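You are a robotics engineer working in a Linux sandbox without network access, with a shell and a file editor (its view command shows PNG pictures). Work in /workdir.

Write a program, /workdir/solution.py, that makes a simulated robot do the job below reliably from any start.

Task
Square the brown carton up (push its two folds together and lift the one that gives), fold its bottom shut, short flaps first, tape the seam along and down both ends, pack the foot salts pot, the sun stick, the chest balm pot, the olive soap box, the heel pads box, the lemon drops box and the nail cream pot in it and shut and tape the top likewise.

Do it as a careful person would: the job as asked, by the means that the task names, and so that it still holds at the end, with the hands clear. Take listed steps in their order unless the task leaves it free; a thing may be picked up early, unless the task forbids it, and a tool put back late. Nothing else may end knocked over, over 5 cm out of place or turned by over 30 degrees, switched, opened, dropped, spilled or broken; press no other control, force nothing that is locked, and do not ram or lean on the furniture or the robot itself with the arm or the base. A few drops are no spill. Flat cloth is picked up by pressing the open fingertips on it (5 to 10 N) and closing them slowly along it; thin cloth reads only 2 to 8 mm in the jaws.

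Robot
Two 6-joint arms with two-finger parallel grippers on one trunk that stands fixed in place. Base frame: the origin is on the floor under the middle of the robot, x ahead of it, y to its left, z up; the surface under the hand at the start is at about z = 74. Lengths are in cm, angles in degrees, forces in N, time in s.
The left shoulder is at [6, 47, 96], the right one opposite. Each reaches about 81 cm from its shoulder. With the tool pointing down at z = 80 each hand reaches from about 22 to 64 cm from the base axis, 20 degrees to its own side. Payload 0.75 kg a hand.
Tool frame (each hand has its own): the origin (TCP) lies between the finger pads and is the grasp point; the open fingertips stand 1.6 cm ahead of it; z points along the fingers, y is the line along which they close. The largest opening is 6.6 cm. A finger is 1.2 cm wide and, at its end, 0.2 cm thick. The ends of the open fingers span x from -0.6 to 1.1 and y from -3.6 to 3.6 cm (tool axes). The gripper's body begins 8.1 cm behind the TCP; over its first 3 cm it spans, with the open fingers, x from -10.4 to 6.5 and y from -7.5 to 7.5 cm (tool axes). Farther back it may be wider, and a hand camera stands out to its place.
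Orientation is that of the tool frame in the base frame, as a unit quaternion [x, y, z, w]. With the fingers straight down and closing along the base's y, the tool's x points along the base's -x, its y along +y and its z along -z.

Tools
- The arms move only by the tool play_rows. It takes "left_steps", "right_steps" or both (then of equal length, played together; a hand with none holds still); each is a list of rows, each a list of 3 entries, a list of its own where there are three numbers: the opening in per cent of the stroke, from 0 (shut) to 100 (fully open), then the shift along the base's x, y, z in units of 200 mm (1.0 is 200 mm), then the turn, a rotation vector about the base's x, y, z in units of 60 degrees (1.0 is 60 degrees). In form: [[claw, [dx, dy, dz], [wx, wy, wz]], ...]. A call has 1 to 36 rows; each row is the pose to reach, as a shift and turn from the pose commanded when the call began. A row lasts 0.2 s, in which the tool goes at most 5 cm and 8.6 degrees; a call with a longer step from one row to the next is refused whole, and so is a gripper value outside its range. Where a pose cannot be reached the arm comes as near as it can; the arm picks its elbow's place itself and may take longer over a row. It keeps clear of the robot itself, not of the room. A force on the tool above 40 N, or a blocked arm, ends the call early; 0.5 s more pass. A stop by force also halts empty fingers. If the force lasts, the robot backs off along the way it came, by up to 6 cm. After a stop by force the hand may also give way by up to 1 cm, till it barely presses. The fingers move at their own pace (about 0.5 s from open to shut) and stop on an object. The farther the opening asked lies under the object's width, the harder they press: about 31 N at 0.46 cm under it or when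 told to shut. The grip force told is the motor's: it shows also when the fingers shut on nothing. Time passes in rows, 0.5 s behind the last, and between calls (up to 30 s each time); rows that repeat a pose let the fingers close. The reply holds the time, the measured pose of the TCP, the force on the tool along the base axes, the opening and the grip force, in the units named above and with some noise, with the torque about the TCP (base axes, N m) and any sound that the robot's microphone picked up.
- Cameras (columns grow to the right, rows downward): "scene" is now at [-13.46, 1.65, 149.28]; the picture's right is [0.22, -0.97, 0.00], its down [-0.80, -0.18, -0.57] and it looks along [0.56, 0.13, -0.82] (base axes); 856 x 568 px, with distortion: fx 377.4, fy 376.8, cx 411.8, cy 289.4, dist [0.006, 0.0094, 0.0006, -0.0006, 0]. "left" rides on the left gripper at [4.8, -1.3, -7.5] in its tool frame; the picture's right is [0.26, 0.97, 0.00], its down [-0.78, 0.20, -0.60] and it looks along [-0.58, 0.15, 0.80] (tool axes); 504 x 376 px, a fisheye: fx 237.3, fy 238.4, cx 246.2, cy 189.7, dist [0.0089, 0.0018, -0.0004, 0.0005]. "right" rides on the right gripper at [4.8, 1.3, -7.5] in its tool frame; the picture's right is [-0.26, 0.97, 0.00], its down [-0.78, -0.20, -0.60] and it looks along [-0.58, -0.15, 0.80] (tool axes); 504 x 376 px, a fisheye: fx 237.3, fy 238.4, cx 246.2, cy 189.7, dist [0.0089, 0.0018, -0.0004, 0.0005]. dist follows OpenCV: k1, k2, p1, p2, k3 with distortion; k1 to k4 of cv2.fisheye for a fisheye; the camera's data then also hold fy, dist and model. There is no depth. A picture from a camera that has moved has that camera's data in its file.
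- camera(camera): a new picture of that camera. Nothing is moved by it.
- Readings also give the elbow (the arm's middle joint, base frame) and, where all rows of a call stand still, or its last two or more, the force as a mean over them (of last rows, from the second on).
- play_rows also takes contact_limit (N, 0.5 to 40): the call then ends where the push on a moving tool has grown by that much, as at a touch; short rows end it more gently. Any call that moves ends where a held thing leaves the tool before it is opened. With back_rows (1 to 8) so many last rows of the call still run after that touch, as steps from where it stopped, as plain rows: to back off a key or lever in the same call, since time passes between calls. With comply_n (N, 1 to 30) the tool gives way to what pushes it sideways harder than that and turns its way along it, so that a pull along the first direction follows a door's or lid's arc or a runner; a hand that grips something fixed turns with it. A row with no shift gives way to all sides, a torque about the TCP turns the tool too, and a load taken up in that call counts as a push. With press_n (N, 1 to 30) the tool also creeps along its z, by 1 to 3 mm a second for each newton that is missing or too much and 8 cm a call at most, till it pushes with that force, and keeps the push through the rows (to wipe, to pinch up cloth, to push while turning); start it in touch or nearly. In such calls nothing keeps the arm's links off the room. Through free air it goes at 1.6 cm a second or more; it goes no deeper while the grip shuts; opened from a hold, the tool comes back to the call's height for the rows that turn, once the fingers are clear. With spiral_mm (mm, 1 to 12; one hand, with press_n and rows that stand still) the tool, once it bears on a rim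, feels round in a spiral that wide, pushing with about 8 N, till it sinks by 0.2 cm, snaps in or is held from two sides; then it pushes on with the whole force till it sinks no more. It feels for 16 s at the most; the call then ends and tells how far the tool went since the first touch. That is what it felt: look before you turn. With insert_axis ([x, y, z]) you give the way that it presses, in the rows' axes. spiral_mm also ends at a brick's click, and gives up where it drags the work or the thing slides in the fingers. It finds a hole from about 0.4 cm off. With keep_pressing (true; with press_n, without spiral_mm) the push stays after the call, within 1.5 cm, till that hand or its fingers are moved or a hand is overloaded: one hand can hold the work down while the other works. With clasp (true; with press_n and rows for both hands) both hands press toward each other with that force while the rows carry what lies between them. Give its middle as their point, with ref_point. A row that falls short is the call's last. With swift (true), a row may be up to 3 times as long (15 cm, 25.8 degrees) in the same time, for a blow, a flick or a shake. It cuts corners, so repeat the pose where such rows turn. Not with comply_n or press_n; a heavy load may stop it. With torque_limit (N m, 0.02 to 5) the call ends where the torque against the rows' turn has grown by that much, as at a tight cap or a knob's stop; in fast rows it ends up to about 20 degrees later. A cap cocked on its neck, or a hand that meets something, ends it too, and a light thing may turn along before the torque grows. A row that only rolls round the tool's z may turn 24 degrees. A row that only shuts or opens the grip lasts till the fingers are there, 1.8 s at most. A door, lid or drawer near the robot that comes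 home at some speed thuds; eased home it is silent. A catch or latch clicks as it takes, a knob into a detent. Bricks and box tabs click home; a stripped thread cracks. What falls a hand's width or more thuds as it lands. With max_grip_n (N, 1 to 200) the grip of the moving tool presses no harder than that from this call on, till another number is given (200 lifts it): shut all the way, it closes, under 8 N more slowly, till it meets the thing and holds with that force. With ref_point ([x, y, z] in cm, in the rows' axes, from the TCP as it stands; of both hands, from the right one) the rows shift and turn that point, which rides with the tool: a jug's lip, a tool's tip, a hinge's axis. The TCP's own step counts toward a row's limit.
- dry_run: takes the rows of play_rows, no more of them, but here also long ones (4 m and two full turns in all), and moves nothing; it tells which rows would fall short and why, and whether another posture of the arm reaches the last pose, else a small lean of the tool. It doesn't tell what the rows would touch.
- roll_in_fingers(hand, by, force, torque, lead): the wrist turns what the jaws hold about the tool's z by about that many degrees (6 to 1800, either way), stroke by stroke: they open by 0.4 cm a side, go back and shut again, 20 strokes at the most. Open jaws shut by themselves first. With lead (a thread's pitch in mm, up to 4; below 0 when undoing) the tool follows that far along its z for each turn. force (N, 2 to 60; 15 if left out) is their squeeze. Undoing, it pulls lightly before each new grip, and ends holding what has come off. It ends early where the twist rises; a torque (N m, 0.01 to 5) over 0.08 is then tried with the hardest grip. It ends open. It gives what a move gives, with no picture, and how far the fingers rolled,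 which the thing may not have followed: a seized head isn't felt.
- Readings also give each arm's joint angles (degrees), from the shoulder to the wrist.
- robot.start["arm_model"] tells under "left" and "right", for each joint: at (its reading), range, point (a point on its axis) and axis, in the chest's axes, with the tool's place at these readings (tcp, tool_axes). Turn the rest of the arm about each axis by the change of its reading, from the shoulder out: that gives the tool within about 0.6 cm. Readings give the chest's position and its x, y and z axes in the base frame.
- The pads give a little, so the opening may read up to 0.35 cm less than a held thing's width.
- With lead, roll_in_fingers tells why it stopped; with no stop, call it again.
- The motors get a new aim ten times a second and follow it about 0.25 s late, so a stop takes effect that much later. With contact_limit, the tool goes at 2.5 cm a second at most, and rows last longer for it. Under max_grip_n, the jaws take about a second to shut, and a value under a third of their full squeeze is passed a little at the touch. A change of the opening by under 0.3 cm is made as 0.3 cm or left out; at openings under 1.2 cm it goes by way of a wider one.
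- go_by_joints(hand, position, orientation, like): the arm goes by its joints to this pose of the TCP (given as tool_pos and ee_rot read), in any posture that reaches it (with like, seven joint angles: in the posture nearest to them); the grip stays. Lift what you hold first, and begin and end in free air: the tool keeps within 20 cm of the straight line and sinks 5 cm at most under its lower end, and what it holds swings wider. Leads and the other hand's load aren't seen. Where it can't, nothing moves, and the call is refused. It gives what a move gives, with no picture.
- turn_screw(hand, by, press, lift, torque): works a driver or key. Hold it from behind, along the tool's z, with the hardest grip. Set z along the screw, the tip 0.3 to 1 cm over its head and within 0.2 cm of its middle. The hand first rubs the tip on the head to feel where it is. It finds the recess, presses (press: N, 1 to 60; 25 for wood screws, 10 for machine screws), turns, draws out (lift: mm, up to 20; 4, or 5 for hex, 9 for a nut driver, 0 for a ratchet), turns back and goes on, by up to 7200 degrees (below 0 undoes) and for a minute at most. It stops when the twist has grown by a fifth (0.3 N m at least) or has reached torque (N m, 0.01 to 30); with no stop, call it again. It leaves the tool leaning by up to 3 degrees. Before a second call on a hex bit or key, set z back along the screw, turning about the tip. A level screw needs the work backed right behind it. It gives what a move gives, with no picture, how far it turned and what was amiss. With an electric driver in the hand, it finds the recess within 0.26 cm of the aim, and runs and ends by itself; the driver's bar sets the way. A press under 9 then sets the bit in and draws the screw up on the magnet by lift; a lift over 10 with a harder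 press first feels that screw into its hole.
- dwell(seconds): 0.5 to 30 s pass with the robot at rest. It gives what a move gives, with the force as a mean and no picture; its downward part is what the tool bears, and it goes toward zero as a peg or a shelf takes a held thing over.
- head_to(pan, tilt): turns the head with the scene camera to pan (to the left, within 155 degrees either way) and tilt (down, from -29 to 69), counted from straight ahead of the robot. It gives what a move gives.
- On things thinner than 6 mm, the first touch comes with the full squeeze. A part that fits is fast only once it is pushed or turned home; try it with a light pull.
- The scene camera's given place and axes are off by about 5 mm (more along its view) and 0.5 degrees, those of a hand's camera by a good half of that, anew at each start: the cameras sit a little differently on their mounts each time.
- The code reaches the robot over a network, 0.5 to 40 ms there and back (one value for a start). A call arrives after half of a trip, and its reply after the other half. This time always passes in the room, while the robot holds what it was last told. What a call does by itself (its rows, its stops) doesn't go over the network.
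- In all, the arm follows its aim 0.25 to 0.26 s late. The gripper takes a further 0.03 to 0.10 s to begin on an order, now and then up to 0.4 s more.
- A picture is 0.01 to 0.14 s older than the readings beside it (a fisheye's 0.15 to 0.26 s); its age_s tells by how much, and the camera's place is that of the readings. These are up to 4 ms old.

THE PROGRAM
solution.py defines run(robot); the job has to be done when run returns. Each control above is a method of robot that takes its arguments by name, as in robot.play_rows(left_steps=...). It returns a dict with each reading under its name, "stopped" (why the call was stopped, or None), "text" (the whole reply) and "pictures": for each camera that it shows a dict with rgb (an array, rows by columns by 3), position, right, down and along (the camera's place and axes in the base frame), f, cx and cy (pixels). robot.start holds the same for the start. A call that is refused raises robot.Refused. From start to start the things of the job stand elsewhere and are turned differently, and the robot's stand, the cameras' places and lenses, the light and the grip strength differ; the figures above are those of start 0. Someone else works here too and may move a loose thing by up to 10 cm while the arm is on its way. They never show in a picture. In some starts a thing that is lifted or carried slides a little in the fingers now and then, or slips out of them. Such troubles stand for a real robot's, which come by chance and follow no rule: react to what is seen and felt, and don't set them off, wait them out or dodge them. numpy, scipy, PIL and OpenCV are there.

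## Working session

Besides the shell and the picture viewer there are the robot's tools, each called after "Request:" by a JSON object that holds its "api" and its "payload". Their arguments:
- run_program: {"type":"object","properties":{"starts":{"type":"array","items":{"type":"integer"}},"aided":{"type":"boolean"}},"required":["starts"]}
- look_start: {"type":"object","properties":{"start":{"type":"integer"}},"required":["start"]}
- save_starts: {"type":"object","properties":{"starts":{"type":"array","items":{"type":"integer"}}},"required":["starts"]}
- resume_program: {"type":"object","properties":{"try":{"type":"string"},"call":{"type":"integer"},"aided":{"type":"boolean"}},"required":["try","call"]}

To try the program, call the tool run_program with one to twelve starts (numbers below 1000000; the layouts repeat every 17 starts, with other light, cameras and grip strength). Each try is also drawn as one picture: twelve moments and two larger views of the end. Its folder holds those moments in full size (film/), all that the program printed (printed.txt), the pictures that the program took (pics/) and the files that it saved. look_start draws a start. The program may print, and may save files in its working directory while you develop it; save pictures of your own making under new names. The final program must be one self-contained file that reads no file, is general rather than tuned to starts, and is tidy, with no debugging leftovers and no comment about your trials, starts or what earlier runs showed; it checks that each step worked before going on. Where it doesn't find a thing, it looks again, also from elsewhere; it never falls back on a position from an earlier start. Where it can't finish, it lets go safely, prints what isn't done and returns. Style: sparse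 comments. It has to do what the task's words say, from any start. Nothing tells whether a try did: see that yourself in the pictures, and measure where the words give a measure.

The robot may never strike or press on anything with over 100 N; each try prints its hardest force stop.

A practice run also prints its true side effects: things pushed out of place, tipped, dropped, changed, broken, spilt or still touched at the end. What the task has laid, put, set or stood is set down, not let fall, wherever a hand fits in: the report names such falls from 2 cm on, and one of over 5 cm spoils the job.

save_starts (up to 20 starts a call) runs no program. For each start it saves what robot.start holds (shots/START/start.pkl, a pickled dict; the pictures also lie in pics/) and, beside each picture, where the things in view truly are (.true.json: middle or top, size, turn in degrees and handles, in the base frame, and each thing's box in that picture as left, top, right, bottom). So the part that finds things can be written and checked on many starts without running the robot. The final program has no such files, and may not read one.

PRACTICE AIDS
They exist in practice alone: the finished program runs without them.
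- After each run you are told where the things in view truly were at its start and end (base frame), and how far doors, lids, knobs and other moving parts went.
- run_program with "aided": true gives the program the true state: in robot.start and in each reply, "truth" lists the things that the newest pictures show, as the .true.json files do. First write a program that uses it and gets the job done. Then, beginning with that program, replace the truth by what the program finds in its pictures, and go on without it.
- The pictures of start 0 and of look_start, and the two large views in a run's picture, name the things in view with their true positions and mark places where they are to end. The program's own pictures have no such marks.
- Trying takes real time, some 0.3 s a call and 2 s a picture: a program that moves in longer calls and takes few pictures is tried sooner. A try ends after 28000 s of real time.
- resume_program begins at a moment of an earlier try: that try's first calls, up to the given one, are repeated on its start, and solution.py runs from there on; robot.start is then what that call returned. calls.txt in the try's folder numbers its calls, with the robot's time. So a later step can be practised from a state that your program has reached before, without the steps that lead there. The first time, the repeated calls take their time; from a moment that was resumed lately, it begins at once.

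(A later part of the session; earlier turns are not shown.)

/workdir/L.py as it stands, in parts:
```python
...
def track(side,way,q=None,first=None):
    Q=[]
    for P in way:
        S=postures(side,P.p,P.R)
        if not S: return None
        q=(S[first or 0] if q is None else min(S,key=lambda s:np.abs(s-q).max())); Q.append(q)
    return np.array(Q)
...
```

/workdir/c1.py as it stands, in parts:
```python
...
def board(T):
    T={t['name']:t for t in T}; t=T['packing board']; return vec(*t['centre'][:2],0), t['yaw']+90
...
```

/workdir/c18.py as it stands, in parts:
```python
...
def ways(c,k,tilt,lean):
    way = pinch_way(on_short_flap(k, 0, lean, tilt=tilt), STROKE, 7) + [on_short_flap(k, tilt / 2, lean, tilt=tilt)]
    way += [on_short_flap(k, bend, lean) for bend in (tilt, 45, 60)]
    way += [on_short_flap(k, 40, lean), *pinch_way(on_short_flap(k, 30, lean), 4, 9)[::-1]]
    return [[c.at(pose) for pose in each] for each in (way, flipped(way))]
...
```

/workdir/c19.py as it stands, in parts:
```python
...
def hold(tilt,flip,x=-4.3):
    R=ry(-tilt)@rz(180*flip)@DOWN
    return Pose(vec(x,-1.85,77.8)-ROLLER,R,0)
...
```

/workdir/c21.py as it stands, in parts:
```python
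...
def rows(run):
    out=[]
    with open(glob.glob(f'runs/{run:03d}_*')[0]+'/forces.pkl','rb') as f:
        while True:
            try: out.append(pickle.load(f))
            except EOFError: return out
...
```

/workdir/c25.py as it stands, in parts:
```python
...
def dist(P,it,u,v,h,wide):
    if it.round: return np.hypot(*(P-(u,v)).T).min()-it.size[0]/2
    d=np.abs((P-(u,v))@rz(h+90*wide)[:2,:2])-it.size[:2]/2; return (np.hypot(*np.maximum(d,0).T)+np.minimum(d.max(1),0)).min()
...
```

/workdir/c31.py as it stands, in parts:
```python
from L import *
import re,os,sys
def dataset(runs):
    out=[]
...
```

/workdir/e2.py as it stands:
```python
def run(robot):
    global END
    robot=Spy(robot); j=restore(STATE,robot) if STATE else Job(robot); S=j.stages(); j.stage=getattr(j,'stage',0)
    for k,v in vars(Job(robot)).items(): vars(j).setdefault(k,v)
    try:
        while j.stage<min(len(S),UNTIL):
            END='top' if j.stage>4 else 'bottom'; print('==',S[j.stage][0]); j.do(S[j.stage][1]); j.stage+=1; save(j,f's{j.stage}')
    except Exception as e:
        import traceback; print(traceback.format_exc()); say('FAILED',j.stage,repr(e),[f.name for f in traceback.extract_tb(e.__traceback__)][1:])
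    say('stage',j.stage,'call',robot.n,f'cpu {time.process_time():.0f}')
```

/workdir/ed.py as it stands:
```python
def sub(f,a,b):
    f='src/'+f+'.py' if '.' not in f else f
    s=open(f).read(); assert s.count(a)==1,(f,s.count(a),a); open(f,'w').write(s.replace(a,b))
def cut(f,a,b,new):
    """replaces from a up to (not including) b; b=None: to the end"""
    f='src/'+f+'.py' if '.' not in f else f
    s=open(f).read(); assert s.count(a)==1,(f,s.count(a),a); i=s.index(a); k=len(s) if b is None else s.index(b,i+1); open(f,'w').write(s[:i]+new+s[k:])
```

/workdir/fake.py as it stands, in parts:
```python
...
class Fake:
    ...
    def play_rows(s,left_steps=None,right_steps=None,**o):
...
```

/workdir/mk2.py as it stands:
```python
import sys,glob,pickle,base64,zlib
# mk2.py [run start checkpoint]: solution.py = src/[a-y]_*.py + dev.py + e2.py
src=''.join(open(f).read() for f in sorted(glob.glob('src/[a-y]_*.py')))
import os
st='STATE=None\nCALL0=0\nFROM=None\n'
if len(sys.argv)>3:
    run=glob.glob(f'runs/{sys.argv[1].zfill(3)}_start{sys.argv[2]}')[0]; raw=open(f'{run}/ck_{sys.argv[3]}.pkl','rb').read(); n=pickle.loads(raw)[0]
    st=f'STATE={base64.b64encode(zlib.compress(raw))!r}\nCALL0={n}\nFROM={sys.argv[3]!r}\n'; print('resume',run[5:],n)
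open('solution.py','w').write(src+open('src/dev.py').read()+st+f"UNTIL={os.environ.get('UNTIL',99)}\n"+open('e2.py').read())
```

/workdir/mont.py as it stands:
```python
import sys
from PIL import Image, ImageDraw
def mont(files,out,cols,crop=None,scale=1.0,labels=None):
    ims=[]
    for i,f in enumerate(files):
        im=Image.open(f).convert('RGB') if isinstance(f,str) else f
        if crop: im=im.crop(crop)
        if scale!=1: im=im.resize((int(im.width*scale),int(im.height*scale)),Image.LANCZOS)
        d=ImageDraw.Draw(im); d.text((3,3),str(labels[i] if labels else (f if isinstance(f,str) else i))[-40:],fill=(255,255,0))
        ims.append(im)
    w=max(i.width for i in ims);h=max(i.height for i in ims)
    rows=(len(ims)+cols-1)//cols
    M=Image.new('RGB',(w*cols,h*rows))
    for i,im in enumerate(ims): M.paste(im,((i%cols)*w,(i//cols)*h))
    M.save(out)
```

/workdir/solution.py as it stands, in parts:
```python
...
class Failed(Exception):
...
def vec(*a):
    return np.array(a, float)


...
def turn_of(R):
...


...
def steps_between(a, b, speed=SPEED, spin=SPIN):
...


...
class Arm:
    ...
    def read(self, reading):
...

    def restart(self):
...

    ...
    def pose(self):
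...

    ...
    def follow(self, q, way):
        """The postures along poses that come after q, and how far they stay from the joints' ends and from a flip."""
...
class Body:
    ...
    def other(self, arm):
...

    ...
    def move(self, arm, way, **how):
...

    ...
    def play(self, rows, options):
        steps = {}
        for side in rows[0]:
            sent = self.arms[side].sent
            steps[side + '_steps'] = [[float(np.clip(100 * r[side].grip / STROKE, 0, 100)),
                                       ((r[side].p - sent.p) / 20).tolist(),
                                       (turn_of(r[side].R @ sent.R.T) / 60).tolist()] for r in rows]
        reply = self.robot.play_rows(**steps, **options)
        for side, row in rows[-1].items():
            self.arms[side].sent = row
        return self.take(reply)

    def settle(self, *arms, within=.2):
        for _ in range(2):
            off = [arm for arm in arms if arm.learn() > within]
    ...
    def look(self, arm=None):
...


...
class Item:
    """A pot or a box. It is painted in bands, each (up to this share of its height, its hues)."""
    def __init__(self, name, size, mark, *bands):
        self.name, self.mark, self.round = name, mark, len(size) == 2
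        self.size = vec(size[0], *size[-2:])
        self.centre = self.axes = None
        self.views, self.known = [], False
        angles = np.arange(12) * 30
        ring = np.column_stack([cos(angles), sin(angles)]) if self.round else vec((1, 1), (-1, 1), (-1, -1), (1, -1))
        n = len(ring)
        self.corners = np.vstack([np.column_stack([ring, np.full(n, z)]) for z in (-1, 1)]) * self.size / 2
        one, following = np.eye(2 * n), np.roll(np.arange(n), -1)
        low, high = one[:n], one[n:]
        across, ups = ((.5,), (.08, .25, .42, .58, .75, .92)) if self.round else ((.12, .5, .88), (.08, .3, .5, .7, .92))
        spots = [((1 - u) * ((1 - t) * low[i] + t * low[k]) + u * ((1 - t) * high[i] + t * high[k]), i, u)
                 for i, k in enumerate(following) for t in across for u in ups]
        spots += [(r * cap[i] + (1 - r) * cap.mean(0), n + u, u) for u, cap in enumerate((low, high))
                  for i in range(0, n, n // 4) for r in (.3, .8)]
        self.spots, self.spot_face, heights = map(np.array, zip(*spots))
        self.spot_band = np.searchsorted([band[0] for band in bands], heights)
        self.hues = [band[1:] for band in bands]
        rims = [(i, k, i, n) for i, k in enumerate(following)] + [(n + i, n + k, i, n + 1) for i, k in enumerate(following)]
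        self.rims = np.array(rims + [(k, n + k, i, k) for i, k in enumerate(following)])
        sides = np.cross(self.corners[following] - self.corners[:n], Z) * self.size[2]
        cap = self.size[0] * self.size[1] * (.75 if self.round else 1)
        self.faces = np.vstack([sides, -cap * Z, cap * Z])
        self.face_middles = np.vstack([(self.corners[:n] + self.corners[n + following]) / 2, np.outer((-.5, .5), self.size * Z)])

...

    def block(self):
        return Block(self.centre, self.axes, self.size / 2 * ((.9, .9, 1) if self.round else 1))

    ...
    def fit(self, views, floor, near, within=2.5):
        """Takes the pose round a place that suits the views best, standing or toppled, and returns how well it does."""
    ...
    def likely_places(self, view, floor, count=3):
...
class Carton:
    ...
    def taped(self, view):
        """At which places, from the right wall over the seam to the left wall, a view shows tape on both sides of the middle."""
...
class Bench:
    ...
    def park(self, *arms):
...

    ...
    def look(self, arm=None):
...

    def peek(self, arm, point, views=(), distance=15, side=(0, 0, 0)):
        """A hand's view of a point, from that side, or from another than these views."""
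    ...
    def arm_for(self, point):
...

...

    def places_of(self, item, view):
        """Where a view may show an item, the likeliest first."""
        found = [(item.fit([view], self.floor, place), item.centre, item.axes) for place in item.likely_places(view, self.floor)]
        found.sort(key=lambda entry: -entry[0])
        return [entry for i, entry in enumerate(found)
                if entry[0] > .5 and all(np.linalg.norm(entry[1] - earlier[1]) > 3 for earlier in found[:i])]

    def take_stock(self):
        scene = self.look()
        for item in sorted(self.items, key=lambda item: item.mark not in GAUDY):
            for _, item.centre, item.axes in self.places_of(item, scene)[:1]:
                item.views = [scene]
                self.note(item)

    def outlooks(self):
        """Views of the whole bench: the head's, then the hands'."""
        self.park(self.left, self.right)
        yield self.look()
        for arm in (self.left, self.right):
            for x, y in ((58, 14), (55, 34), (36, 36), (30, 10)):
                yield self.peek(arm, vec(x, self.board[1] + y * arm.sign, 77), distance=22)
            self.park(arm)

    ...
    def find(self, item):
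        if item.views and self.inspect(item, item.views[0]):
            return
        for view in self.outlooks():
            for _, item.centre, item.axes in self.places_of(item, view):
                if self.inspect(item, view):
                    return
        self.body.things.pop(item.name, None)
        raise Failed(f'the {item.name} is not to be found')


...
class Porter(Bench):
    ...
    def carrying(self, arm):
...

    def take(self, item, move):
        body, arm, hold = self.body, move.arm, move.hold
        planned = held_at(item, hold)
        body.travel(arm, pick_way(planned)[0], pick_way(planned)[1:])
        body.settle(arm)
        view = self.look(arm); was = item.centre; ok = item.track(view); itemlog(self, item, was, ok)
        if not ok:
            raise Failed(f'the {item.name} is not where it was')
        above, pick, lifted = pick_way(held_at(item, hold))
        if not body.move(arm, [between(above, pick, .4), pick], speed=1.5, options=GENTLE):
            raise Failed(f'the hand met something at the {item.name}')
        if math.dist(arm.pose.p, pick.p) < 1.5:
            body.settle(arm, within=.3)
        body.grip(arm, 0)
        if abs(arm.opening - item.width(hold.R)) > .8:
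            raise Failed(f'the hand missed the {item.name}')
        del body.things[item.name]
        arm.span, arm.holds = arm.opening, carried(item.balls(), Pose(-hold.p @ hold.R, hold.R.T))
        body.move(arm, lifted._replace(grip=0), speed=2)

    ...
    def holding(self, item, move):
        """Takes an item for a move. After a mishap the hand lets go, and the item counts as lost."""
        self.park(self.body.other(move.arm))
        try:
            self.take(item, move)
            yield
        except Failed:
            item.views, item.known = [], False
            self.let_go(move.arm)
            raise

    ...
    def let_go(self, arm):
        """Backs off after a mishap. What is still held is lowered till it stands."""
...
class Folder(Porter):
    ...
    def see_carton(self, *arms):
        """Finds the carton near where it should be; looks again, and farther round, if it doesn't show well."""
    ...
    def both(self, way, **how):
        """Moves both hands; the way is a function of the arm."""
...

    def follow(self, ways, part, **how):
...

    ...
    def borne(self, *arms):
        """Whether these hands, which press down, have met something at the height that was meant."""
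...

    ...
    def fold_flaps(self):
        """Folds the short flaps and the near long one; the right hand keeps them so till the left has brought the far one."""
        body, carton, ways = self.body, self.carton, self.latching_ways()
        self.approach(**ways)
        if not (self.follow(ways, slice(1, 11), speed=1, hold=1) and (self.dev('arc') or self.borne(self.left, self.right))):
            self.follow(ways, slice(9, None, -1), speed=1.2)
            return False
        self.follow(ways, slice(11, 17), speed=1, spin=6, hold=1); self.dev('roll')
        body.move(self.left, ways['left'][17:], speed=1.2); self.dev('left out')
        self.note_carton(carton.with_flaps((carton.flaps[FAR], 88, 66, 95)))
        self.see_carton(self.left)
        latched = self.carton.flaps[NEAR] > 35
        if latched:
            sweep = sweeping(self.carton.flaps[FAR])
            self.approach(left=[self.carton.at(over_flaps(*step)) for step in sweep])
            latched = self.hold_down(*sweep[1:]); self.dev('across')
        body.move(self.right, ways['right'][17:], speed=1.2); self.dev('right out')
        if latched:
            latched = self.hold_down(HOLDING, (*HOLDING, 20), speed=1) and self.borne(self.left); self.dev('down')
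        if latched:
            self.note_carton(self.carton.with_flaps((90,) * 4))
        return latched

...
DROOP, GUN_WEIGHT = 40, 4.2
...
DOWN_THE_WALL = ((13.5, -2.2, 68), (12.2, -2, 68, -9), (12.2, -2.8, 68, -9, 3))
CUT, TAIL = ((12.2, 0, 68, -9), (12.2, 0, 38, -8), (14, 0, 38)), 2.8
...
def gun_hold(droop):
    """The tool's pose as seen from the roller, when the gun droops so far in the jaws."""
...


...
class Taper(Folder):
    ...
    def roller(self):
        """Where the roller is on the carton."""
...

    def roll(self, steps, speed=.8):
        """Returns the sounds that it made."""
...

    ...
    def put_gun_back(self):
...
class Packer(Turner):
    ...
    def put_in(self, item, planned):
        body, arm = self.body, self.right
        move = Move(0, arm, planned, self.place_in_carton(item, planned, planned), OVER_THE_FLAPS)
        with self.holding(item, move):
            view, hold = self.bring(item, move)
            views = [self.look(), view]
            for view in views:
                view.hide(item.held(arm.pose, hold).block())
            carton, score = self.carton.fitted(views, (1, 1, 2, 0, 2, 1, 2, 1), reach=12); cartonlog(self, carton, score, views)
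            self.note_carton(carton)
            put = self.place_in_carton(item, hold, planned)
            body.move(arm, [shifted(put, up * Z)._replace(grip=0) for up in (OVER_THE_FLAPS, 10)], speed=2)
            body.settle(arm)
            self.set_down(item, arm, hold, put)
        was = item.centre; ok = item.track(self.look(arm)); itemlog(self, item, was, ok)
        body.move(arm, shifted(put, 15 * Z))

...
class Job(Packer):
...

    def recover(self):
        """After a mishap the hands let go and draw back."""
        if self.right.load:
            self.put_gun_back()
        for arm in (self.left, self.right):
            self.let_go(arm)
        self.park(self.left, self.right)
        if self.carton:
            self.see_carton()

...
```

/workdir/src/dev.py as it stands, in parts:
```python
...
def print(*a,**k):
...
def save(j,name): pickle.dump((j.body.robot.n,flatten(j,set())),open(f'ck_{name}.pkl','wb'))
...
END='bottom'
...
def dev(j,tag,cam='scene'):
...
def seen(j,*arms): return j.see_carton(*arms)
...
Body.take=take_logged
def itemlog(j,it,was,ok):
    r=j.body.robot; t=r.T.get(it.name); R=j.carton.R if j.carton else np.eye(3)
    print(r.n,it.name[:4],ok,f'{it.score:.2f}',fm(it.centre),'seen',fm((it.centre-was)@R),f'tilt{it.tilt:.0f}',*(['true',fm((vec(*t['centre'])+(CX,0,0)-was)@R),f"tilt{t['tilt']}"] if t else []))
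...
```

```bash
cd /workdir; cat src/j_tape.py src/k_turn.py; cat L.py
```

```text
# ---------------------------------------------------------------- the tape gun

ROLLER, HANDLE, NOSE, BALANCE = vec(13.75, -5, 77.8), vec(-4.3, -1.85, 77.8), vec(15.5, -5, BOARD), vec(3.2, -1, 77.6)
DROOP, GUN_WEIGHT = 40, 4.2
GUN_BALLS = vec(*((3.75 + 3 * cos(a), .95 + 3 * sin(a), 77.8, 2.9) for a in range(0, 360, 45)), (13.75, -5, 77.8, 2.6),
                (11, -1, 77.8, 2.8), *((x, -1.85, 77.8, 2) for x in (-14, -11, -8)))
HANGING_EDGES = joined(ring(3.75, .95, 80.2, 5.3, 14, STEP), ring(3.75, .95, 80.2, 3.6, 12, EITHER), ring(14, -5, 80.3, 1.4, 6, STEP), edges([
    ((-15, -2.8, 76.4), (-3, -2.8, 76.4), STEP, 6), ((-15, -1, 79.1), (-9, -1, 79.1), STEP, 3), ((-15.4, -1, 76.6), (-15.4, -1, 79), STEP, 1)]))

# The roller's place along the seam and its height, the gun's lean, and the push along and down. Under 45 degrees the blade cuts.
BESIDE = (-18, 1, 8)
TO_THE_WALL = ((-14.5, -4.2, 15), (-12.5, -4.2, 15, 4), (-11.8, -4.2, 15, 9), (-11.8, -3, 15, 9))
UP_THE_WALL = ((-11.8, 0, 15, 9), (-12.5, 1, 15, 3))
ONTO_THE_TOP = ((-12.3, 3, 15), (-9.5, 3.2, 25), (-9.5, 1.8, 30, 0, 8), (-8.5, 1.8, 30, 3, 8), (-3, 1.8, 30, 3, 8))
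ALONG_THE_TOP = ((10.8, 1.8, 38, 3, 8), (11, 3, 42), (13.8, 3.5, 60), (15.2, 1.5, 68), (15, -2.2, 68))
DOWN_THE_WALL = ((13.5, -2.2, 68), (12.2, -2, 68, -9), (12.2, -2.8, 68, -9, 3))
CUT, TAIL = ((12.2, 0, 68, -9), (12.2, 0, 38, -8), (14, 0, 38)), 2.8
AWAY = ((18, -2, 35), (17, 7, 25))


def gun_hold(droop):
    """The tool's pose as seen from the roller, when the gun droops so far in the jaws."""
    return Pose(HANDLE - ROLLER, ry(-droop) @ rz(180) @ DOWN, 0)


def raising_way(gun, roll, aside):
    """Lifts the handle while the nose rests: first the gun swivels in the jaws, then the hand tips along."""
    handle, way = rz(gun[2]) @ HANDLE + (*gun[:2], 0), []
    for t in np.linspace(0, 1, 6):
        G = rz(gun[2] - 25 * t) @ ry(DROOP * t / .6)
        way.append(Pose(vec(*handle[:2] + (0, aside * t), BOARD + G[2] @ (HANDLE - NOSE)),
                        G @ rx(roll * (1 - t)) @ gun_hold(min(DROOP * t / .6, DROOP)).R, 0))
    return way + [shifted(way[-1], vec(0, aside / 3.5, 5))]


def find_hold(view, tool, hold):
    """How the gun hangs in the jaws, if it is near this hold."""
    def changed(x):
        R = turn((0, x[3], x[4]))
        return hold._replace(p=hold.p - x[:3], R=R @ hold.R)

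    def model(x):
        held = changed(x)
        points = (HANGING_EDGES.points - ROLLER - held.p) @ held.R @ tool.R.T + tool.p
        return [sketch(view, HANGING_EDGES._replace(points=points))]

    x, score = best_search(model, [(.8, 0, 0, droop, 0) for droop in (0, -8, 8)], (1, .2, .5, 4, 1.5), 12)
    return changed(x) if score.sum() > 7 else None


class Taper(Folder):
    def rolling(self, y, z, lean, along=0, down=0):
        lean = min(lean, self.steepest)
        G, hold = rx(-lean) @ rz(180) @ ry(90), self.gun_hold
        push = (vec(0, along, -down), -hold.p @ hold.R) if along or down else None
        return self.carton.at(Pose(vec(max(0, lean - 38) / 75, y, z) + G @ hold.p, G @ hold.R, 0, push))

    def roller(self):
        """Where the roller is on the carton."""
        tool, hold = self.right.pose, self.gun_hold
        return (tool.p - tool.R @ hold.R.T @ hold.p - self.carton.top) @ self.carton.R

    def roll(self, steps, speed=.8):
        """Returns the sounds that it made."""
        self.body.sounds = []
        if not self.body.move(self.right, [self.rolling(*step) for step in steps], speed=speed, spin=5, hold=1):
            raise Failed('the tape gun was stopped')
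        heard = list(self.body.sounds); gunlog(self, steps[-1])
        return heard

    def plan_strip(self):
        """Settles how far the gun leans at the left wall, where the arm's reach ends."""
        for self.steepest in (68, 64, 60, 56):
            way = [self.rolling(*step) for step in (BESIDE, *TO_THE_WALL, *ONTO_THE_TOP, *ALONG_THE_TOP, *DOWN_THE_WALL, *AWAY)]
            if self.leeway(self.right, way, self.body.obstacles('carton', *GUN_PARTS), 0) > 1:
                return
        raise Failed('the seam is out of reach')

    def gun_way(self):
        hold, blocks = gun_hold(DROOP), self.body.obstacles(*GUN_PARTS)[2:]
        hanging = carried(GUN_BALLS, Pose(-HANDLE @ hold.R, hold.R.T))
        ways = [raising_way(self.gun, -roll, aside) + [self.rolling(*BESIDE)] for aside in (7, 5, 3) for roll in range(11)]
        return self.roomiest(self.right, [pinch_way(way[0], STROKE, 9) + way for way in ways], .8, GUN_PARTS,
                             lambda way: min(gap(carried(hanging, pose), blocks) for pose in filled(way[4:])) - .4)

    def take_gun(self):
        body, arm, self.gun_hold = self.body, self.right, gun_hold(DROOP)
        for _ in range(4):
            self.approach(right=self.gun_way())
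            was = self.gun
            self.note_gun(find_gun([body.look(), body.look(arm)], was)); print('gun', was, self.gun)
            if math.dist(was[:2], self.gun[:2]) < 1:
                break
        if self.gun_home is None or math.dist(self.gun_home[:2], self.gun[:2]) > 3:
            self.gun_home = self.gun
        way = self.gun_way()
        body.move(arm, way[:2], speed=1.5, options=FIRM)
        body.move(arm, way[2])
        if not 1.7 < arm.opening < 2.9:
            body.move(arm, way[1::-1], speed=1.5)
            raise Failed('the hand missed the tape gun')
        arm.load = GUN_WEIGHT / 2, np.zeros(3)
        body.move(arm, way[3:6], speed=1.2, options={'max_grip_n': 10}, hold=1)
        body.move(arm, way[5], options=FIRM, hold=2)
        body.move(arm, way[6:8], speed=1.2, spin=5)
        arm.load = GUN_WEIGHT, (BALANCE - HANDLE) @ self.gun_hold.R
        body.move(arm, way[8:], speed=2, spin=6)

    def put_gun_back(self):
        body, arm = self.body, self.right
        roller = self.roller()
        if abs(roller[0]) < 6 and roller[1] > -17:
            side = np.sign(roller[1]) * 2.5 * (roller[2] < 1)
            self.roll([(roller[1] + side, roller[2] + .5, 25), (roller[1] + side, 7, 25), (-18, 7, 10), BESIDE], 2.5)
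        self.gun = self.gun_home + ((self.gun_hold.p - gun_hold(DROOP).p)[0], 0, 0)
        self.gun_hold = gun_hold(DROOP)
        way = self.gun_way()
        body.move(arm, way[:7:-1], speed=2.5, spin=6)
        body.settle(arm)
        arm.load = GUN_WEIGHT / 2, np.zeros(3)
        body.move(arm, way[7:1:-1], speed=1.2, spin=5)
        arm.empty()
        body.move(arm, way[1])
        body.move(arm, way[0], speed=2)
        self.note_gun(self.gun_home)

    def lay_strip(self):
        """One strip up the right wall, along the seam and down the left wall; says whether it ran unbroken."""
        body, arm = self.body, self.right
        body.settle(arm)
        hold = find_hold(body.look(), arm.pose, self.gun_hold)
        if hold is None:
            raise Failed('the tape gun is not to be seen in the hand')
        print('hold', hold.p - gun_hold(DROOP).p, turn_of(hold.R @ gun_hold(DROOP).R.T)); self.gun_hold = hold
        self.plan_strip(); print('steepest', self.steepest)
        self.roll(TO_THE_WALL[:1], 2)
        body.settle(arm)
        self.roll(TO_THE_WALL[1:])
        heard = [self.roll(UP_THE_WALL), self.roll(ONTO_THE_TOP)]
        self.hold_down(HOLDING, (-1, 2.5, 2.8), (5.5, 0, 2.8), (5.5, 0, .9), (5.5, 0, .9, 20))
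        heard.append(self.roll(ALONG_THE_TOP))
        self.roll(DOWN_THE_WALL[:2]); self.roll(DOWN_THE_WALL[2:])
        for down in (5, 7):
            if self.roller()[2] > -TAIL:
                self.roll([(12.2, -3, 68, -9, down)])
        depth = round(float(min(self.roller()[2], -TAIL)), 1)
        for more in (0, 8):
            if 'snap' in self.roll([(y, depth, lean - more * (lean < 45), *push) for y, _, lean, *push in CUT]):
                break
        self.roll(AWAY, 2)
        self.hold_down((5.5, 0, .9), (7, 1, 4), (14, 4, 12))
        return all('rip' in sounds and 'snap' not in sounds for sounds in heard)

    def tape_seen(self):
        """At which places of the strip there is tape to be seen."""
        views, carton = [self.look()], self.carton
        for arm in (self.left, self.right):
            outward = arm.sign * carton.R[:, 1]
            views.append(self.peek(arm, carton.top + LONG * outward, distance=12, side=unit(outward + Z)))
        return np.any([carton.taped(view) for view in views], 0)

    def seal(self):
        """Folds the upper end shut and tapes it."""
        for tries_left in range(5, -1, -1):
            if self.carton.shut:
                taped = self.tape_seen(); print(self.strips, taped * 1)
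                if taped.all() and (any(self.strips) or len(self.strips) > 1):
                    return
                if not taped[2:-2].any():
                    self.reopened()
            if not tries_left:
                raise Failed('the seam does not get taped')
            if self.carton.shut:
                self.approach(left=[self.carton.at(over_flaps(*step)) for step in ((0, 3, 8), HOLDING)])
                self.hold_down(HOLDING, (*HOLDING, 20))
            else:
                self.make_ready_to_fold()
                if not self.fold_flaps():
                    self.reopened()
                    continue
            views = self.see_carton(self.right)
            if self.carton.gapes(views):
                self.reopened()
                continue
            self.take_gun(); gunlog(self, 'ready')
            self.strips.append(self.lay_strip())
            self.put_gun_back()
            self.see_carton()


# ---------------------------------------------------------------- turning the carton over

CORNER = vec(7.9, 11.4, 0)
CLASP, CLASP_BELOW = 14, 1.8


def cupping(k, middle, R, pitch, out=0, force=0):
    """Open fingers round one of two opposite corners; middle and R are the carton's, at the height of the clasp."""
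    d = k * unit((1, 1, 0))
    tip = k * CORNER + (out - STROKE / 2 + .6 * abs(sin(pitch))) * d
    hand = frame(-d * cos(pitch) - Z * sin(pitch), -k * np.cross(d, Z))
    return tip_at(middle + R @ tip, R @ hand, STROKE, (-k * force * R @ unit(CORNER), TIP * Z))


def clasping_way(k, start, goal, over):
    """Clasps the carton, takes it to a goal, rolling it over about its diagonal if need be, and lets go."""
    below = CLASP_BELOW * (1 if start.stance == 'bottom up' else -1)
    middle, end = start.centre - below * Z, goal.centre + (CLASP_BELOW - .3) * Z
    corners = (start.panels.reshape(-1, 3) - middle) @ start.R
    yaw = goal.yaw + over * 2 * atan(*CORNER[:2])
    way = [cupping(k, middle + up * Z, start.R, 34, *step) for up, *step in ((7, 7), (0, 4.5), (0, 1.5), (0, 0), (0, 0, CLASP))]
    for t in np.linspace(0, 1, 25):
        R = rz(start.yaw + (yaw - start.yaw) * t) @ turn(186 * over * t * unit(CORNER))
        place = vec(*(middle + (end - middle) * t)[:2], BOARD + 1.5 + over - (corners @ R.T)[:, 2].min())
        way.append(cupping(k, place, R, (34 + 4 * t) * cos(186 * over * t), 0, CLASP))
    R = rz(yaw) @ turn(180 * over * unit(CORNER))
    leave = ((0, 0, CLASP), (0, 0, 3), (0, 1), (2.5, 4), (12, 6.5))
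    return way + [cupping(k, end + up * Z, R, 38 * cos(180 * over), *step) for up, *step in leave]


class Turner(Taper):
    def clasp_and_move(self, goals):
        """Takes the carton in both hands to the goal that suits them best."""
        start, blocks = self.carton, self.body.obstacles('carton')

        def ways_to(goal):
            return {side: clasping_way(k, start, goal, goal.stance != start.stance) for side, k in SIDE.items()}

        def leeway(goal):
            return min(1, *(self.leeway(self.body.arms[side], way, blocks, 0) for side, way in ways_to(goal).items()))

        goal = max(goals, key=leeway)
        if leeway(goal) <= 0:
            raise Failed('the arms have no room to move the carton')
        ways = ways_to(goal)
        self.approach(**ways)
        self.both(lambda arm: ways[arm.side][1], speed=2)
        self.both(lambda arm: ways[arm.side][2:5], speed=.7, hold=1); self.dev('clasp')
        self.both(lambda arm: ways[arm.side][5:-5], speed=2.5, spin=6); self.dev('rolled')
        self.both(lambda arm: ways[arm.side][-5:-3], speed=.6); self.dev('down')
        self.both(lambda arm: ways[arm.side][-3:], speed=1.5); self.dev('free')
        self.note_carton(goal)
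        self.strips = []

    def turn_over(self):
        if self.carton.stance == 'bottom up':
            self.clasp_and_move([Carton('upright', x, y, yaw) for yaw in (0, -10, -20, -30) for x, y in ((39, -7), (39, -2), (36, -4))])
        self.see_carton()

    def is_workable(self):
        try:
            self.gun_hold = gun_hold(DROOP)
            self.latching_ways()
            self.plan_strip()
        except Failed:
            return False
        return self.steepest > 60

    def put_in_place(self, slack=1):
        """Turns and shifts the carton to where both hands can work on it: by a long flap while it is open and empty."""
        for _ in range(3):
            carton = self.carton
            goal = Carton(carton.stance, *WORK[carton.stance], carton.skew, carton.flaps)
            off = max(math.dist(carton.place, goal.place) / 1.5, abs(carton.yaw - goal.yaw) / 2.5)
            loaded = any(carton.encloses(item.centre) for item in self.items)
            if off < slack or (loaded and off < 3 and self.is_workable()):
                return
            if abs(carton.flaps[NEAR]) < 35 and not loaded:
                holds = [on_flap(NEAR, carton.flaps[NEAR], lean, radius=3.3) for lean in (0, -25, 25)]
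                self.carry(self.right, NEAR, [(hold, 0) for hold in holds + flipped(holds)], goal)
            else:
                self.clasp_and_move([goal])
            self.see_carton()
import glob
exec(''.join(open(f).read() for f in sorted(glob.glob('/workdir/src/[a-y]_*.py'))))
CALL0=0
exec(open('/workdir/src/dev.py').read())
print=say
from PIL import Image
from mont import mont
def shots(run):
    run=glob.glob(f'/workdir/runs/{str(run).zfill(3)}*')[0]; out=[]
    with open(run+'/shots.pkl','rb') as f:
        while True:
            try: n,tag,cam,c,tr,r=pickle.load(f)
            except EOFError: return out
            c['rgb']=cv2.imdecode(c['rgb'],1); out.append((n,tag,cam,c,tr,r))
import tools
def view(S,target=(36,-9,92),f=700,w=504,h=376,cols=3):
    mont([tools.upright(s[3],list(target),f=f,w=w,h=h) if s[2]=='scene' else Image.fromarray(s[3]['rgb']).resize((w,h)) for s in S],'/workdir/v/a.png',cols,labels=[f'{s[0]} {s[1]}' for s in S])
HAND=np.array([(0,3.6,1.6),(0,-3.6,1.6)]+[(x,y,z) for x in (-2.5,2.5) for y in (-7.5,7.5) for z in (-8.1,-11)]+[(6.5,y,z) for y in (-2,2) for z in (-7.5,-11)]+[(-10.4,y,z) for y in (-3,3) for z in (-9,-15)]+[(x,y,-20) for x in (-4,4) for y in (-4,4)])
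def clear(P):
    W=P.p+HAND@P.R.T; plat=np.maximum(W[:,0]-18.5,W[:,2]-83.3).min()
    return min(plat,(W[2:,2]-74.9).min())
def track(side,way,q=None,first=None):
    Q=[]
    for P in way:
        S=postures(side,P.p,P.R)
        if not S: return None
        q=(S[first or 0] if q is None else min(S,key=lambda s:np.abs(s-q).max())); Q.append(q)
    return np.array(Q)
def marg(side,way):
    best=-99
    for f in (0,1):
        Q=track(side,way,first=f)
        if Q is not None: best=max(best,min(min(room(q) for q in Q),60-np.abs(np.diff(Q,axis=0)).max() if len(Q)>1 else 99))
    return best
def yawn(y): return vec(-sin(y),cos(y),0)

def shots(run,start=None):
    run=sorted(glob.glob(f'/workdir/runs/{str(run).zfill(3)}_start{"*" if start is None else start}'))[0]; out=[]
    with open(run+'/shots.pkl','rb') as f:
        while True:
            try: n,tag,cam,c,tr,r=pickle.load(f)
            except EOFError: return out
            c['rgb']=cv2.imdecode(c['rgb'],1); out.append((n,tag,cam,c,tr,r))
def ortho(v,x0,x1,y0,y1,z,ppc=10,F=None):
    xs=x1-np.arange(int((x1-x0)*ppc))/ppc; ys=y1-np.arange(int((y1-y0)*ppc))/ppc
    A,B=np.meshgrid(xs,ys,indexing='ij'); P=np.stack([A,B,np.full(A.shape,z)],-1)
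    if F is not None: P=F[0]+P@F[1].T
    uv=v.project(P).astype(np.float32)
    return cv2.remap(v.rgb,uv[...,0],uv[...,1],cv2.INTER_CUBIC)
def draw(d,s=None,scale=1):
    im=cv2.resize(d.view.rgb,None,fx=scale,fy=scale,interpolation=cv2.INTER_CUBIC)
    for i,m in enumerate(d.pixels[:,1]):
        if not d.shown[i] or np.abs(m).max()>3000: continue
        m=(m+.5)*scale-.5; cv2.circle(im,tuple(int(x*4) for x in m),5,(0,255,0) if s is None or s[i]>.25 else (255,0,255),-1,cv2.LINE_AA,2)
    return Image.fromarray(im)
def ck(run,start,name='ready'):
    return unflatten(pickle.load(open(f'/workdir/runs/{run:03d}_start{start}/ck_{name}.pkl','rb'))[1],{})
def trueview(j,s):
    v=View(s[3]); cam=s[2]
    v.p,v.R=v.nudged(j.body.head) if cam=='scene' else j.body.arms[cam].eye(v,np.delete(vec(*s[5][cam+'_joint angles']),2)); return v
import json
def truth(st):
    T={}
    for f in sorted(glob.glob(f'/workdir/shots/{st%17}/pics/*.true.json')):
        for t in json.load(open(f))['things']: T[t['name']]=t
    return T
def calibrated(st):
    from fake import Fake
    j=Job(Fake()); b=j.body; j.board,j.flat,b.head,A=pickle.load(open(f'/workdir/runs/063_start{st}/cal.pkl','rb'))
    for h,(o,m) in A.items(): b.arms[h].offset,b.arms[h].mount=o,m
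    return j
def crop(v,c,half=24,ppc=12):
    a=unit(c-v.p); r=unit(np.cross(a,Z)); d=np.cross(a,r); n=int(2*half*ppc); t=(np.arange(n)-n/2)/ppc
    P=c+t[None,:,None]*r+t[:,None,None]*d; uv=v.project(P).astype(np.float32)
    im=cv2.remap(v.rgb,uv[...,0],uv[...,1],cv2.INTER_CUBIC)
    def to(px):
        R=v.rays(px.reshape(-1,2)); W=v.p+R*(((c-v.p)@a)/(R@a))[:,None]-c
        return np.column_stack([W@r,W@d])*ppc+n/2
    return im,to
def sheet(run,start,tags=None,ck_=None,c=None,cols=4,half=22,ppc=8,cam=None,out='v/a.png'):
    S=[s for s in shots(run,start) if (tags is None or s[0] in tags or s[1] in tags) and (cam is None or s[2]==cam)]
    n=int(2*half*ppc)
    ims=[Image.fromarray(crop(View(s[3]),vec(*(c or (37,-6,86))),half,ppc)[0]) if s[2]=='scene' else Image.fromarray(s[3]['rgb']).resize((n,n*3//4)) for s in S]
    mont(ims,out,cols,labels=[f'{s[0]} {s[1]}' for s in S])
def over(c,v,half=20,ppc=12,centre=None):
    im,to=crop(v,c.centre if centre is None else centre,half,ppc); d=c.sketch(v); sc=responses(d,2)[1][:,2:7].max(1)
    for p,sh,s in zip(d.pixels,d.shown,sc):
        if sh:
            m=to(p[1])[0]; cv2.circle(im,(int(m[0]*4),int(m[1]*4)),7,(0,255,0) if s>.25 else (255,0,255),-1,cv2.LINE_AA,2)
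    return Image.fromarray(im)
def why(j,arm,way,but=('carton',)):
    out=[]; blocks=j.body.obstacles(*but)
    for q in arm.postures(way[1],-30):
        (B,a),(A,b)=arm.follow(q,way[:1]),arm.follow(q,way[2:]); Q=np.array(B[::-1]+A)
        g=[gap(padded(arm.balls(p,way[1].grip)),blocks) for p in Q]
        out.append(f'room{min(a,b):.0f} gap{min(g):.1f}@{np.argmin(g)}/{len(Q)} lo{fm(Q.min(0),0)} hi{fm(Q.max(0),0)}')
    return ' || '.join(out)
```

```bash
cd /workdir; cp -r src old/src_101; cat > /tmp/e.py <<'EOF'
from ed import *
import re,glob
sub('j_tape',"(14, 0, 38)), 2.8","(14, 0, 38)), 2.2")
sub('j_tape',"self.roll(DOWN_THE_WALL[:2]); self.roll(DOWN_THE_WALL[2:])","self.roll(DOWN_THE_WALL)")
sub('j_tape',"depth = round(float(min(self.roller()[2], -TAIL)), 1)","depth = min(self.roller()[2], -TAIL)")
sub('j_tape',"        print('hold', hold.p - gun_hold(DROOP).p, turn_of(hold.R @ gun_hold(DROOP).R.T)); self.gun_hold = hold\n","        self.gun_hold = hold  #D print('hold', hold.p - gun_hold(DROOP).p, turn_of(hold.R @ gun_hold(DROOP).R.T))\n")
sub('h_goods',"""        view = self.look(arm); was = item.centre; ok = item.track(view); itemlog(self, item, was, ok)
        if not ok:
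""","""        if not item.track(self.look(arm)):
""")
sub('l_pack',"was = item.centre; ok = item.track(self.look(arm)); itemlog(self, item, was, ok)","item.track(self.look(arm))")
sub('i_fold',"(self.dev('arc') or self.borne(self.left, self.right))","self.borne(self.left, self.right)")
sub('i_fold',"        self.follow(ways, slice(11, 17)","        #D self.dev('arc')\n        self.follow(ways, slice(11, 17)")
for f in glob.glob('src/[a-y]_*.py'):
    s=open(f).read()
    s=re.sub(r"; (self\.dev\(|print\(|gunlog\(|holdlog\(|cartonlog\(|self\.score =)",r"  #D \1",s)
    open(f,'w').write(s)
sub('src/dev.py',"def itemlog(j,it,was,ok):","""_track=Item.track
def track_logged(it,view):
    was=it.centre; ok=_track(it,view); JOB and itemlog(JOB,it,was,ok); return ok
Item.track=track_logged; JOB=None
def itemlog(j,it,was,ok):""")
sub('e2.py',"    global END\n","    global END,JOB\n")
sub('e2.py',"S=j.stages();","JOB=j; S=j.stages();")
sub('mk2.py',"import os\n","import os,re\nsrc=re.sub(r'(?m)^( *)#D ',r'\\1',src).replace('  #D ','; ')\n")
sub('L.py',"exec(''.join(open(f).read() for f in sorted(glob.glob('/workdir/src/[a-y]_*.py'))))","import re\nexec(re.sub(r'(?m)^( *)#D ',r'\\1',''.join(open(f).read() for f in sorted(glob.glob('/workdir/src/[a-y]_*.py')))).replace('  #D ','; '))")

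# finding a lost item
cut('g_bench',"    def places_of","    def take_stock",'''    def places_of(self, item, view):
        """Where a view may show an item, the likeliest first."""
        found = [(item.fit([view], self.floor, place), item.centre, item.axes) for place in item.likely_places(view, self.floor)]
        taken, places = [other.centre for other in self.items if other.known and other is not item], []
        for score, centre, axes in sorted(found, key=lambda entry: -entry[0]):
            if score > .5 and centre[2] < 88 and all(math.dist(centre, place) > 3 for place in taken):
                taken.append(centre)
                places.append((centre, axes))
        return places

''')
sub('g_bench',"for _, item.centre, item.axes in self.places_of(item, scene)[:1]:","for item.centre, item.axes in self.places_of(item, scene)[:1]:")
sub('g_bench',"for _, item.centre, item.axes in self.places_of(item, view):","for item.centre, item.axes in self.places_of(item, view):")
sub('g_bench','''    def outlooks(self):
        """Views of the whole bench: the head's, then the hands'."""
''','''    def outlooks(self, lost_at):
        """Views of where a thing was lost, then of the whole bench: the head's, then the hands'."""
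        if lost_at is not None:
            with contextlib.suppress(Failed):
                yield self.peek(self.arm_for(lost_at), lost_at, distance=20)
''')
sub('g_bench',"for view in self.outlooks():","for view in self.outlooks(item.lost_at):")
sub('g_bench',"""                yield self.peek(arm, vec(x, self.board[1] + y * arm.sign, 77), distance=22)
""","""                with contextlib.suppress(Failed):
                    yield self.peek(arm, vec(x, self.board[1] + y * arm.sign, 77), distance=22)
""")
sub('f_items',"self.centre = self.axes = None","self.centre = self.axes = self.lost_at = None")
sub('f_items',"    def block(self):\n",'''    def lose(self, near):
        self.views, self.known, self.lost_at = [], False, vec(*near[:2], 77)

    def block(self):
''')
sub('h_goods',"""            item.views, item.known = [], False
            self.let_go(move.arm)""","""            item.lose(move.arm.tip if self.carrying(move.arm) else item.centre)
            self.let_go(move.arm)""")
sub('h_goods',"""                        item.views, item.known = [], False
""","""                        item.lose(item.centre)
""")

# clasp checks
sub('k_turn',"""        self.both(lambda arm: ways[arm.side][1], speed=2)
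        self.both(lambda arm: ways[arm.side][2:5], speed=.7, hold=1)  #D self.dev('clasp')
        self.both(lambda arm: ways[arm.side][5:-5], speed=2.5, spin=6)  #D self.dev('rolled')
        self.both(lambda arm: ways[arm.side][-5:-3], speed=.6)  #D self.dev('down')
        self.both(lambda arm: ways[arm.side][-3:], speed=1.5)  #D self.dev('free')
""","""        self.follow(ways, slice(1, 2), speed=2)
        if not (self.follow(ways, slice(2, 5), speed=.7, hold=1) and self.clasped()):
            self.follow(ways, slice(3, None, -1), speed=1.5)
            raise Failed('the hands missed the corners of the carton')
        #D self.dev('clasp')
        reached = 5
        for _ in range(4):
            if self.follow(ways, slice(reached, -5), speed=2.5, spin=6):
                break
            reached = min(range(5, 30), key=lambda i: steps_between(self.left.pose, ways['left'][i], .1, .5))
        #D self.dev('rolled')
        self.follow(ways, slice(-5, -3), speed=.6)  #D self.dev('down')
        self.follow(ways, slice(-3, None), speed=1.5)  #D self.dev('free')
""")
sub('k_turn',"    def clasp_and_move(self, goals):",'''    def clasped(self):
        """Whether the hands, which press toward each other, are kept as far apart as the carton's corners would."""
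        #D print('clasped', math.dist(self.left.pose.p, self.right.pose.p) - math.dist(self.left.aim.p, self.right.aim.p))
        return abs(math.dist(self.left.pose.p, self.right.pose.p) - math.dist(self.left.aim.p, self.right.aim.p)) < 2.5

    def clasp_and_move(self, goals):''')

sub('c_arm',"""        reply = self.robot.play_rows(**steps, **options)
""","""        try:
            reply = self.robot.play_rows(**steps, **options)
        except self.robot.Refused as refusal:
            for side in rows[0]:
                self.arms[side].restart()
            raise Failed(f'a move was refused ({refusal})') from refusal
""")
cut('m_job',"    def recover",None,'''    def withdraw(self):
        """After a mishap the hands let go and draw back."""
        if self.right.load:
            self.put_gun_back()
        for arm in (self.left, self.right):
            with contextlib.suppress(Failed):
                self.let_go(arm)
                self.park(arm)

    def do(self, stage):
        """Does a stage, and after a mishap goes on with it from what is then seen. Returns the trouble that is left."""
        for tries_left in (3, 2, 1, 0):
            try:
                stage()
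                return None
            except Failed as trouble:
                with contextlib.suppress(Failed):
                    self.withdraw()
                    if self.carton and tries_left:
                        self.see_carton()
                if not tries_left or self.right.load:
                    return trouble
                print(f'Once more: {trouble}.')


def run(robot):
    job = Job(robot)
    stages = job.stages()
    for i, (_, stage) in enumerate(stages):
        trouble = job.do(stage)
        if trouble:
            print(f'Stopped, because {trouble}. Not done: {"; ".join(name for name, _ in stages[i:])}.')
            return
    print('The carton is packed, shut and taped.')
''')
sub('e2.py',"j.do(S[j.stage][1]); j.stage+=1; save(j,f's{j.stage}')","t=j.do(S[j.stage][1])\n            if t: raise t\n            j.stage+=1; save(j,f's{j.stage}')")
sub('e2.py',"    for k,v in vars(Job(robot)).items(): vars(j).setdefault(k,v)\n","    for k,v in vars(Job(robot)).items(): vars(j).setdefault(k,v)\n    for it in j.items: vars(it).setdefault('lost_at',None)\n")
EOF
python /tmp/e.py; cat > mk3.py <<'EOF'
# the final solution.py: src/[a-y]_*.py without the fragments marked #D
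import glob,re
src=''.join(open(f).read() for f in sorted(glob.glob('src/[a-y]_*.py')))
src=re.sub(r'(?m)^ *#D .*\n','',src); src=re.sub(r'  #D .*','',src); src=re.sub(r'\n{4,}','\n\n\n',src)
open('solution.py','w').write(src); compile(src,'s','exec')
EOF
python mk3.py; grep -n '; ' solution.py | grep -v '"""\|^[0-9]*:#' ; python -m pyflakes solution.py 2>&1 | head; python mk2.py; python -c "import solution"; grep -n "clasp" runs/099_start0/log.txt
```

```text
2245:            print(f'Stopped, because {trouble}. Not done: {"; ".join(name for name, _ in stages[i:])}.')
python3.13: No module named pyflakes
84:586 clasp l(-0.1,-0.3,0.5)o6.6 r(0.1,0.2,-0.2)o6.6 a=90 lb=90 lt=0 rb=90 rt=-0 C[29.1, -21.3, 87.6] y-38.0 t90
```

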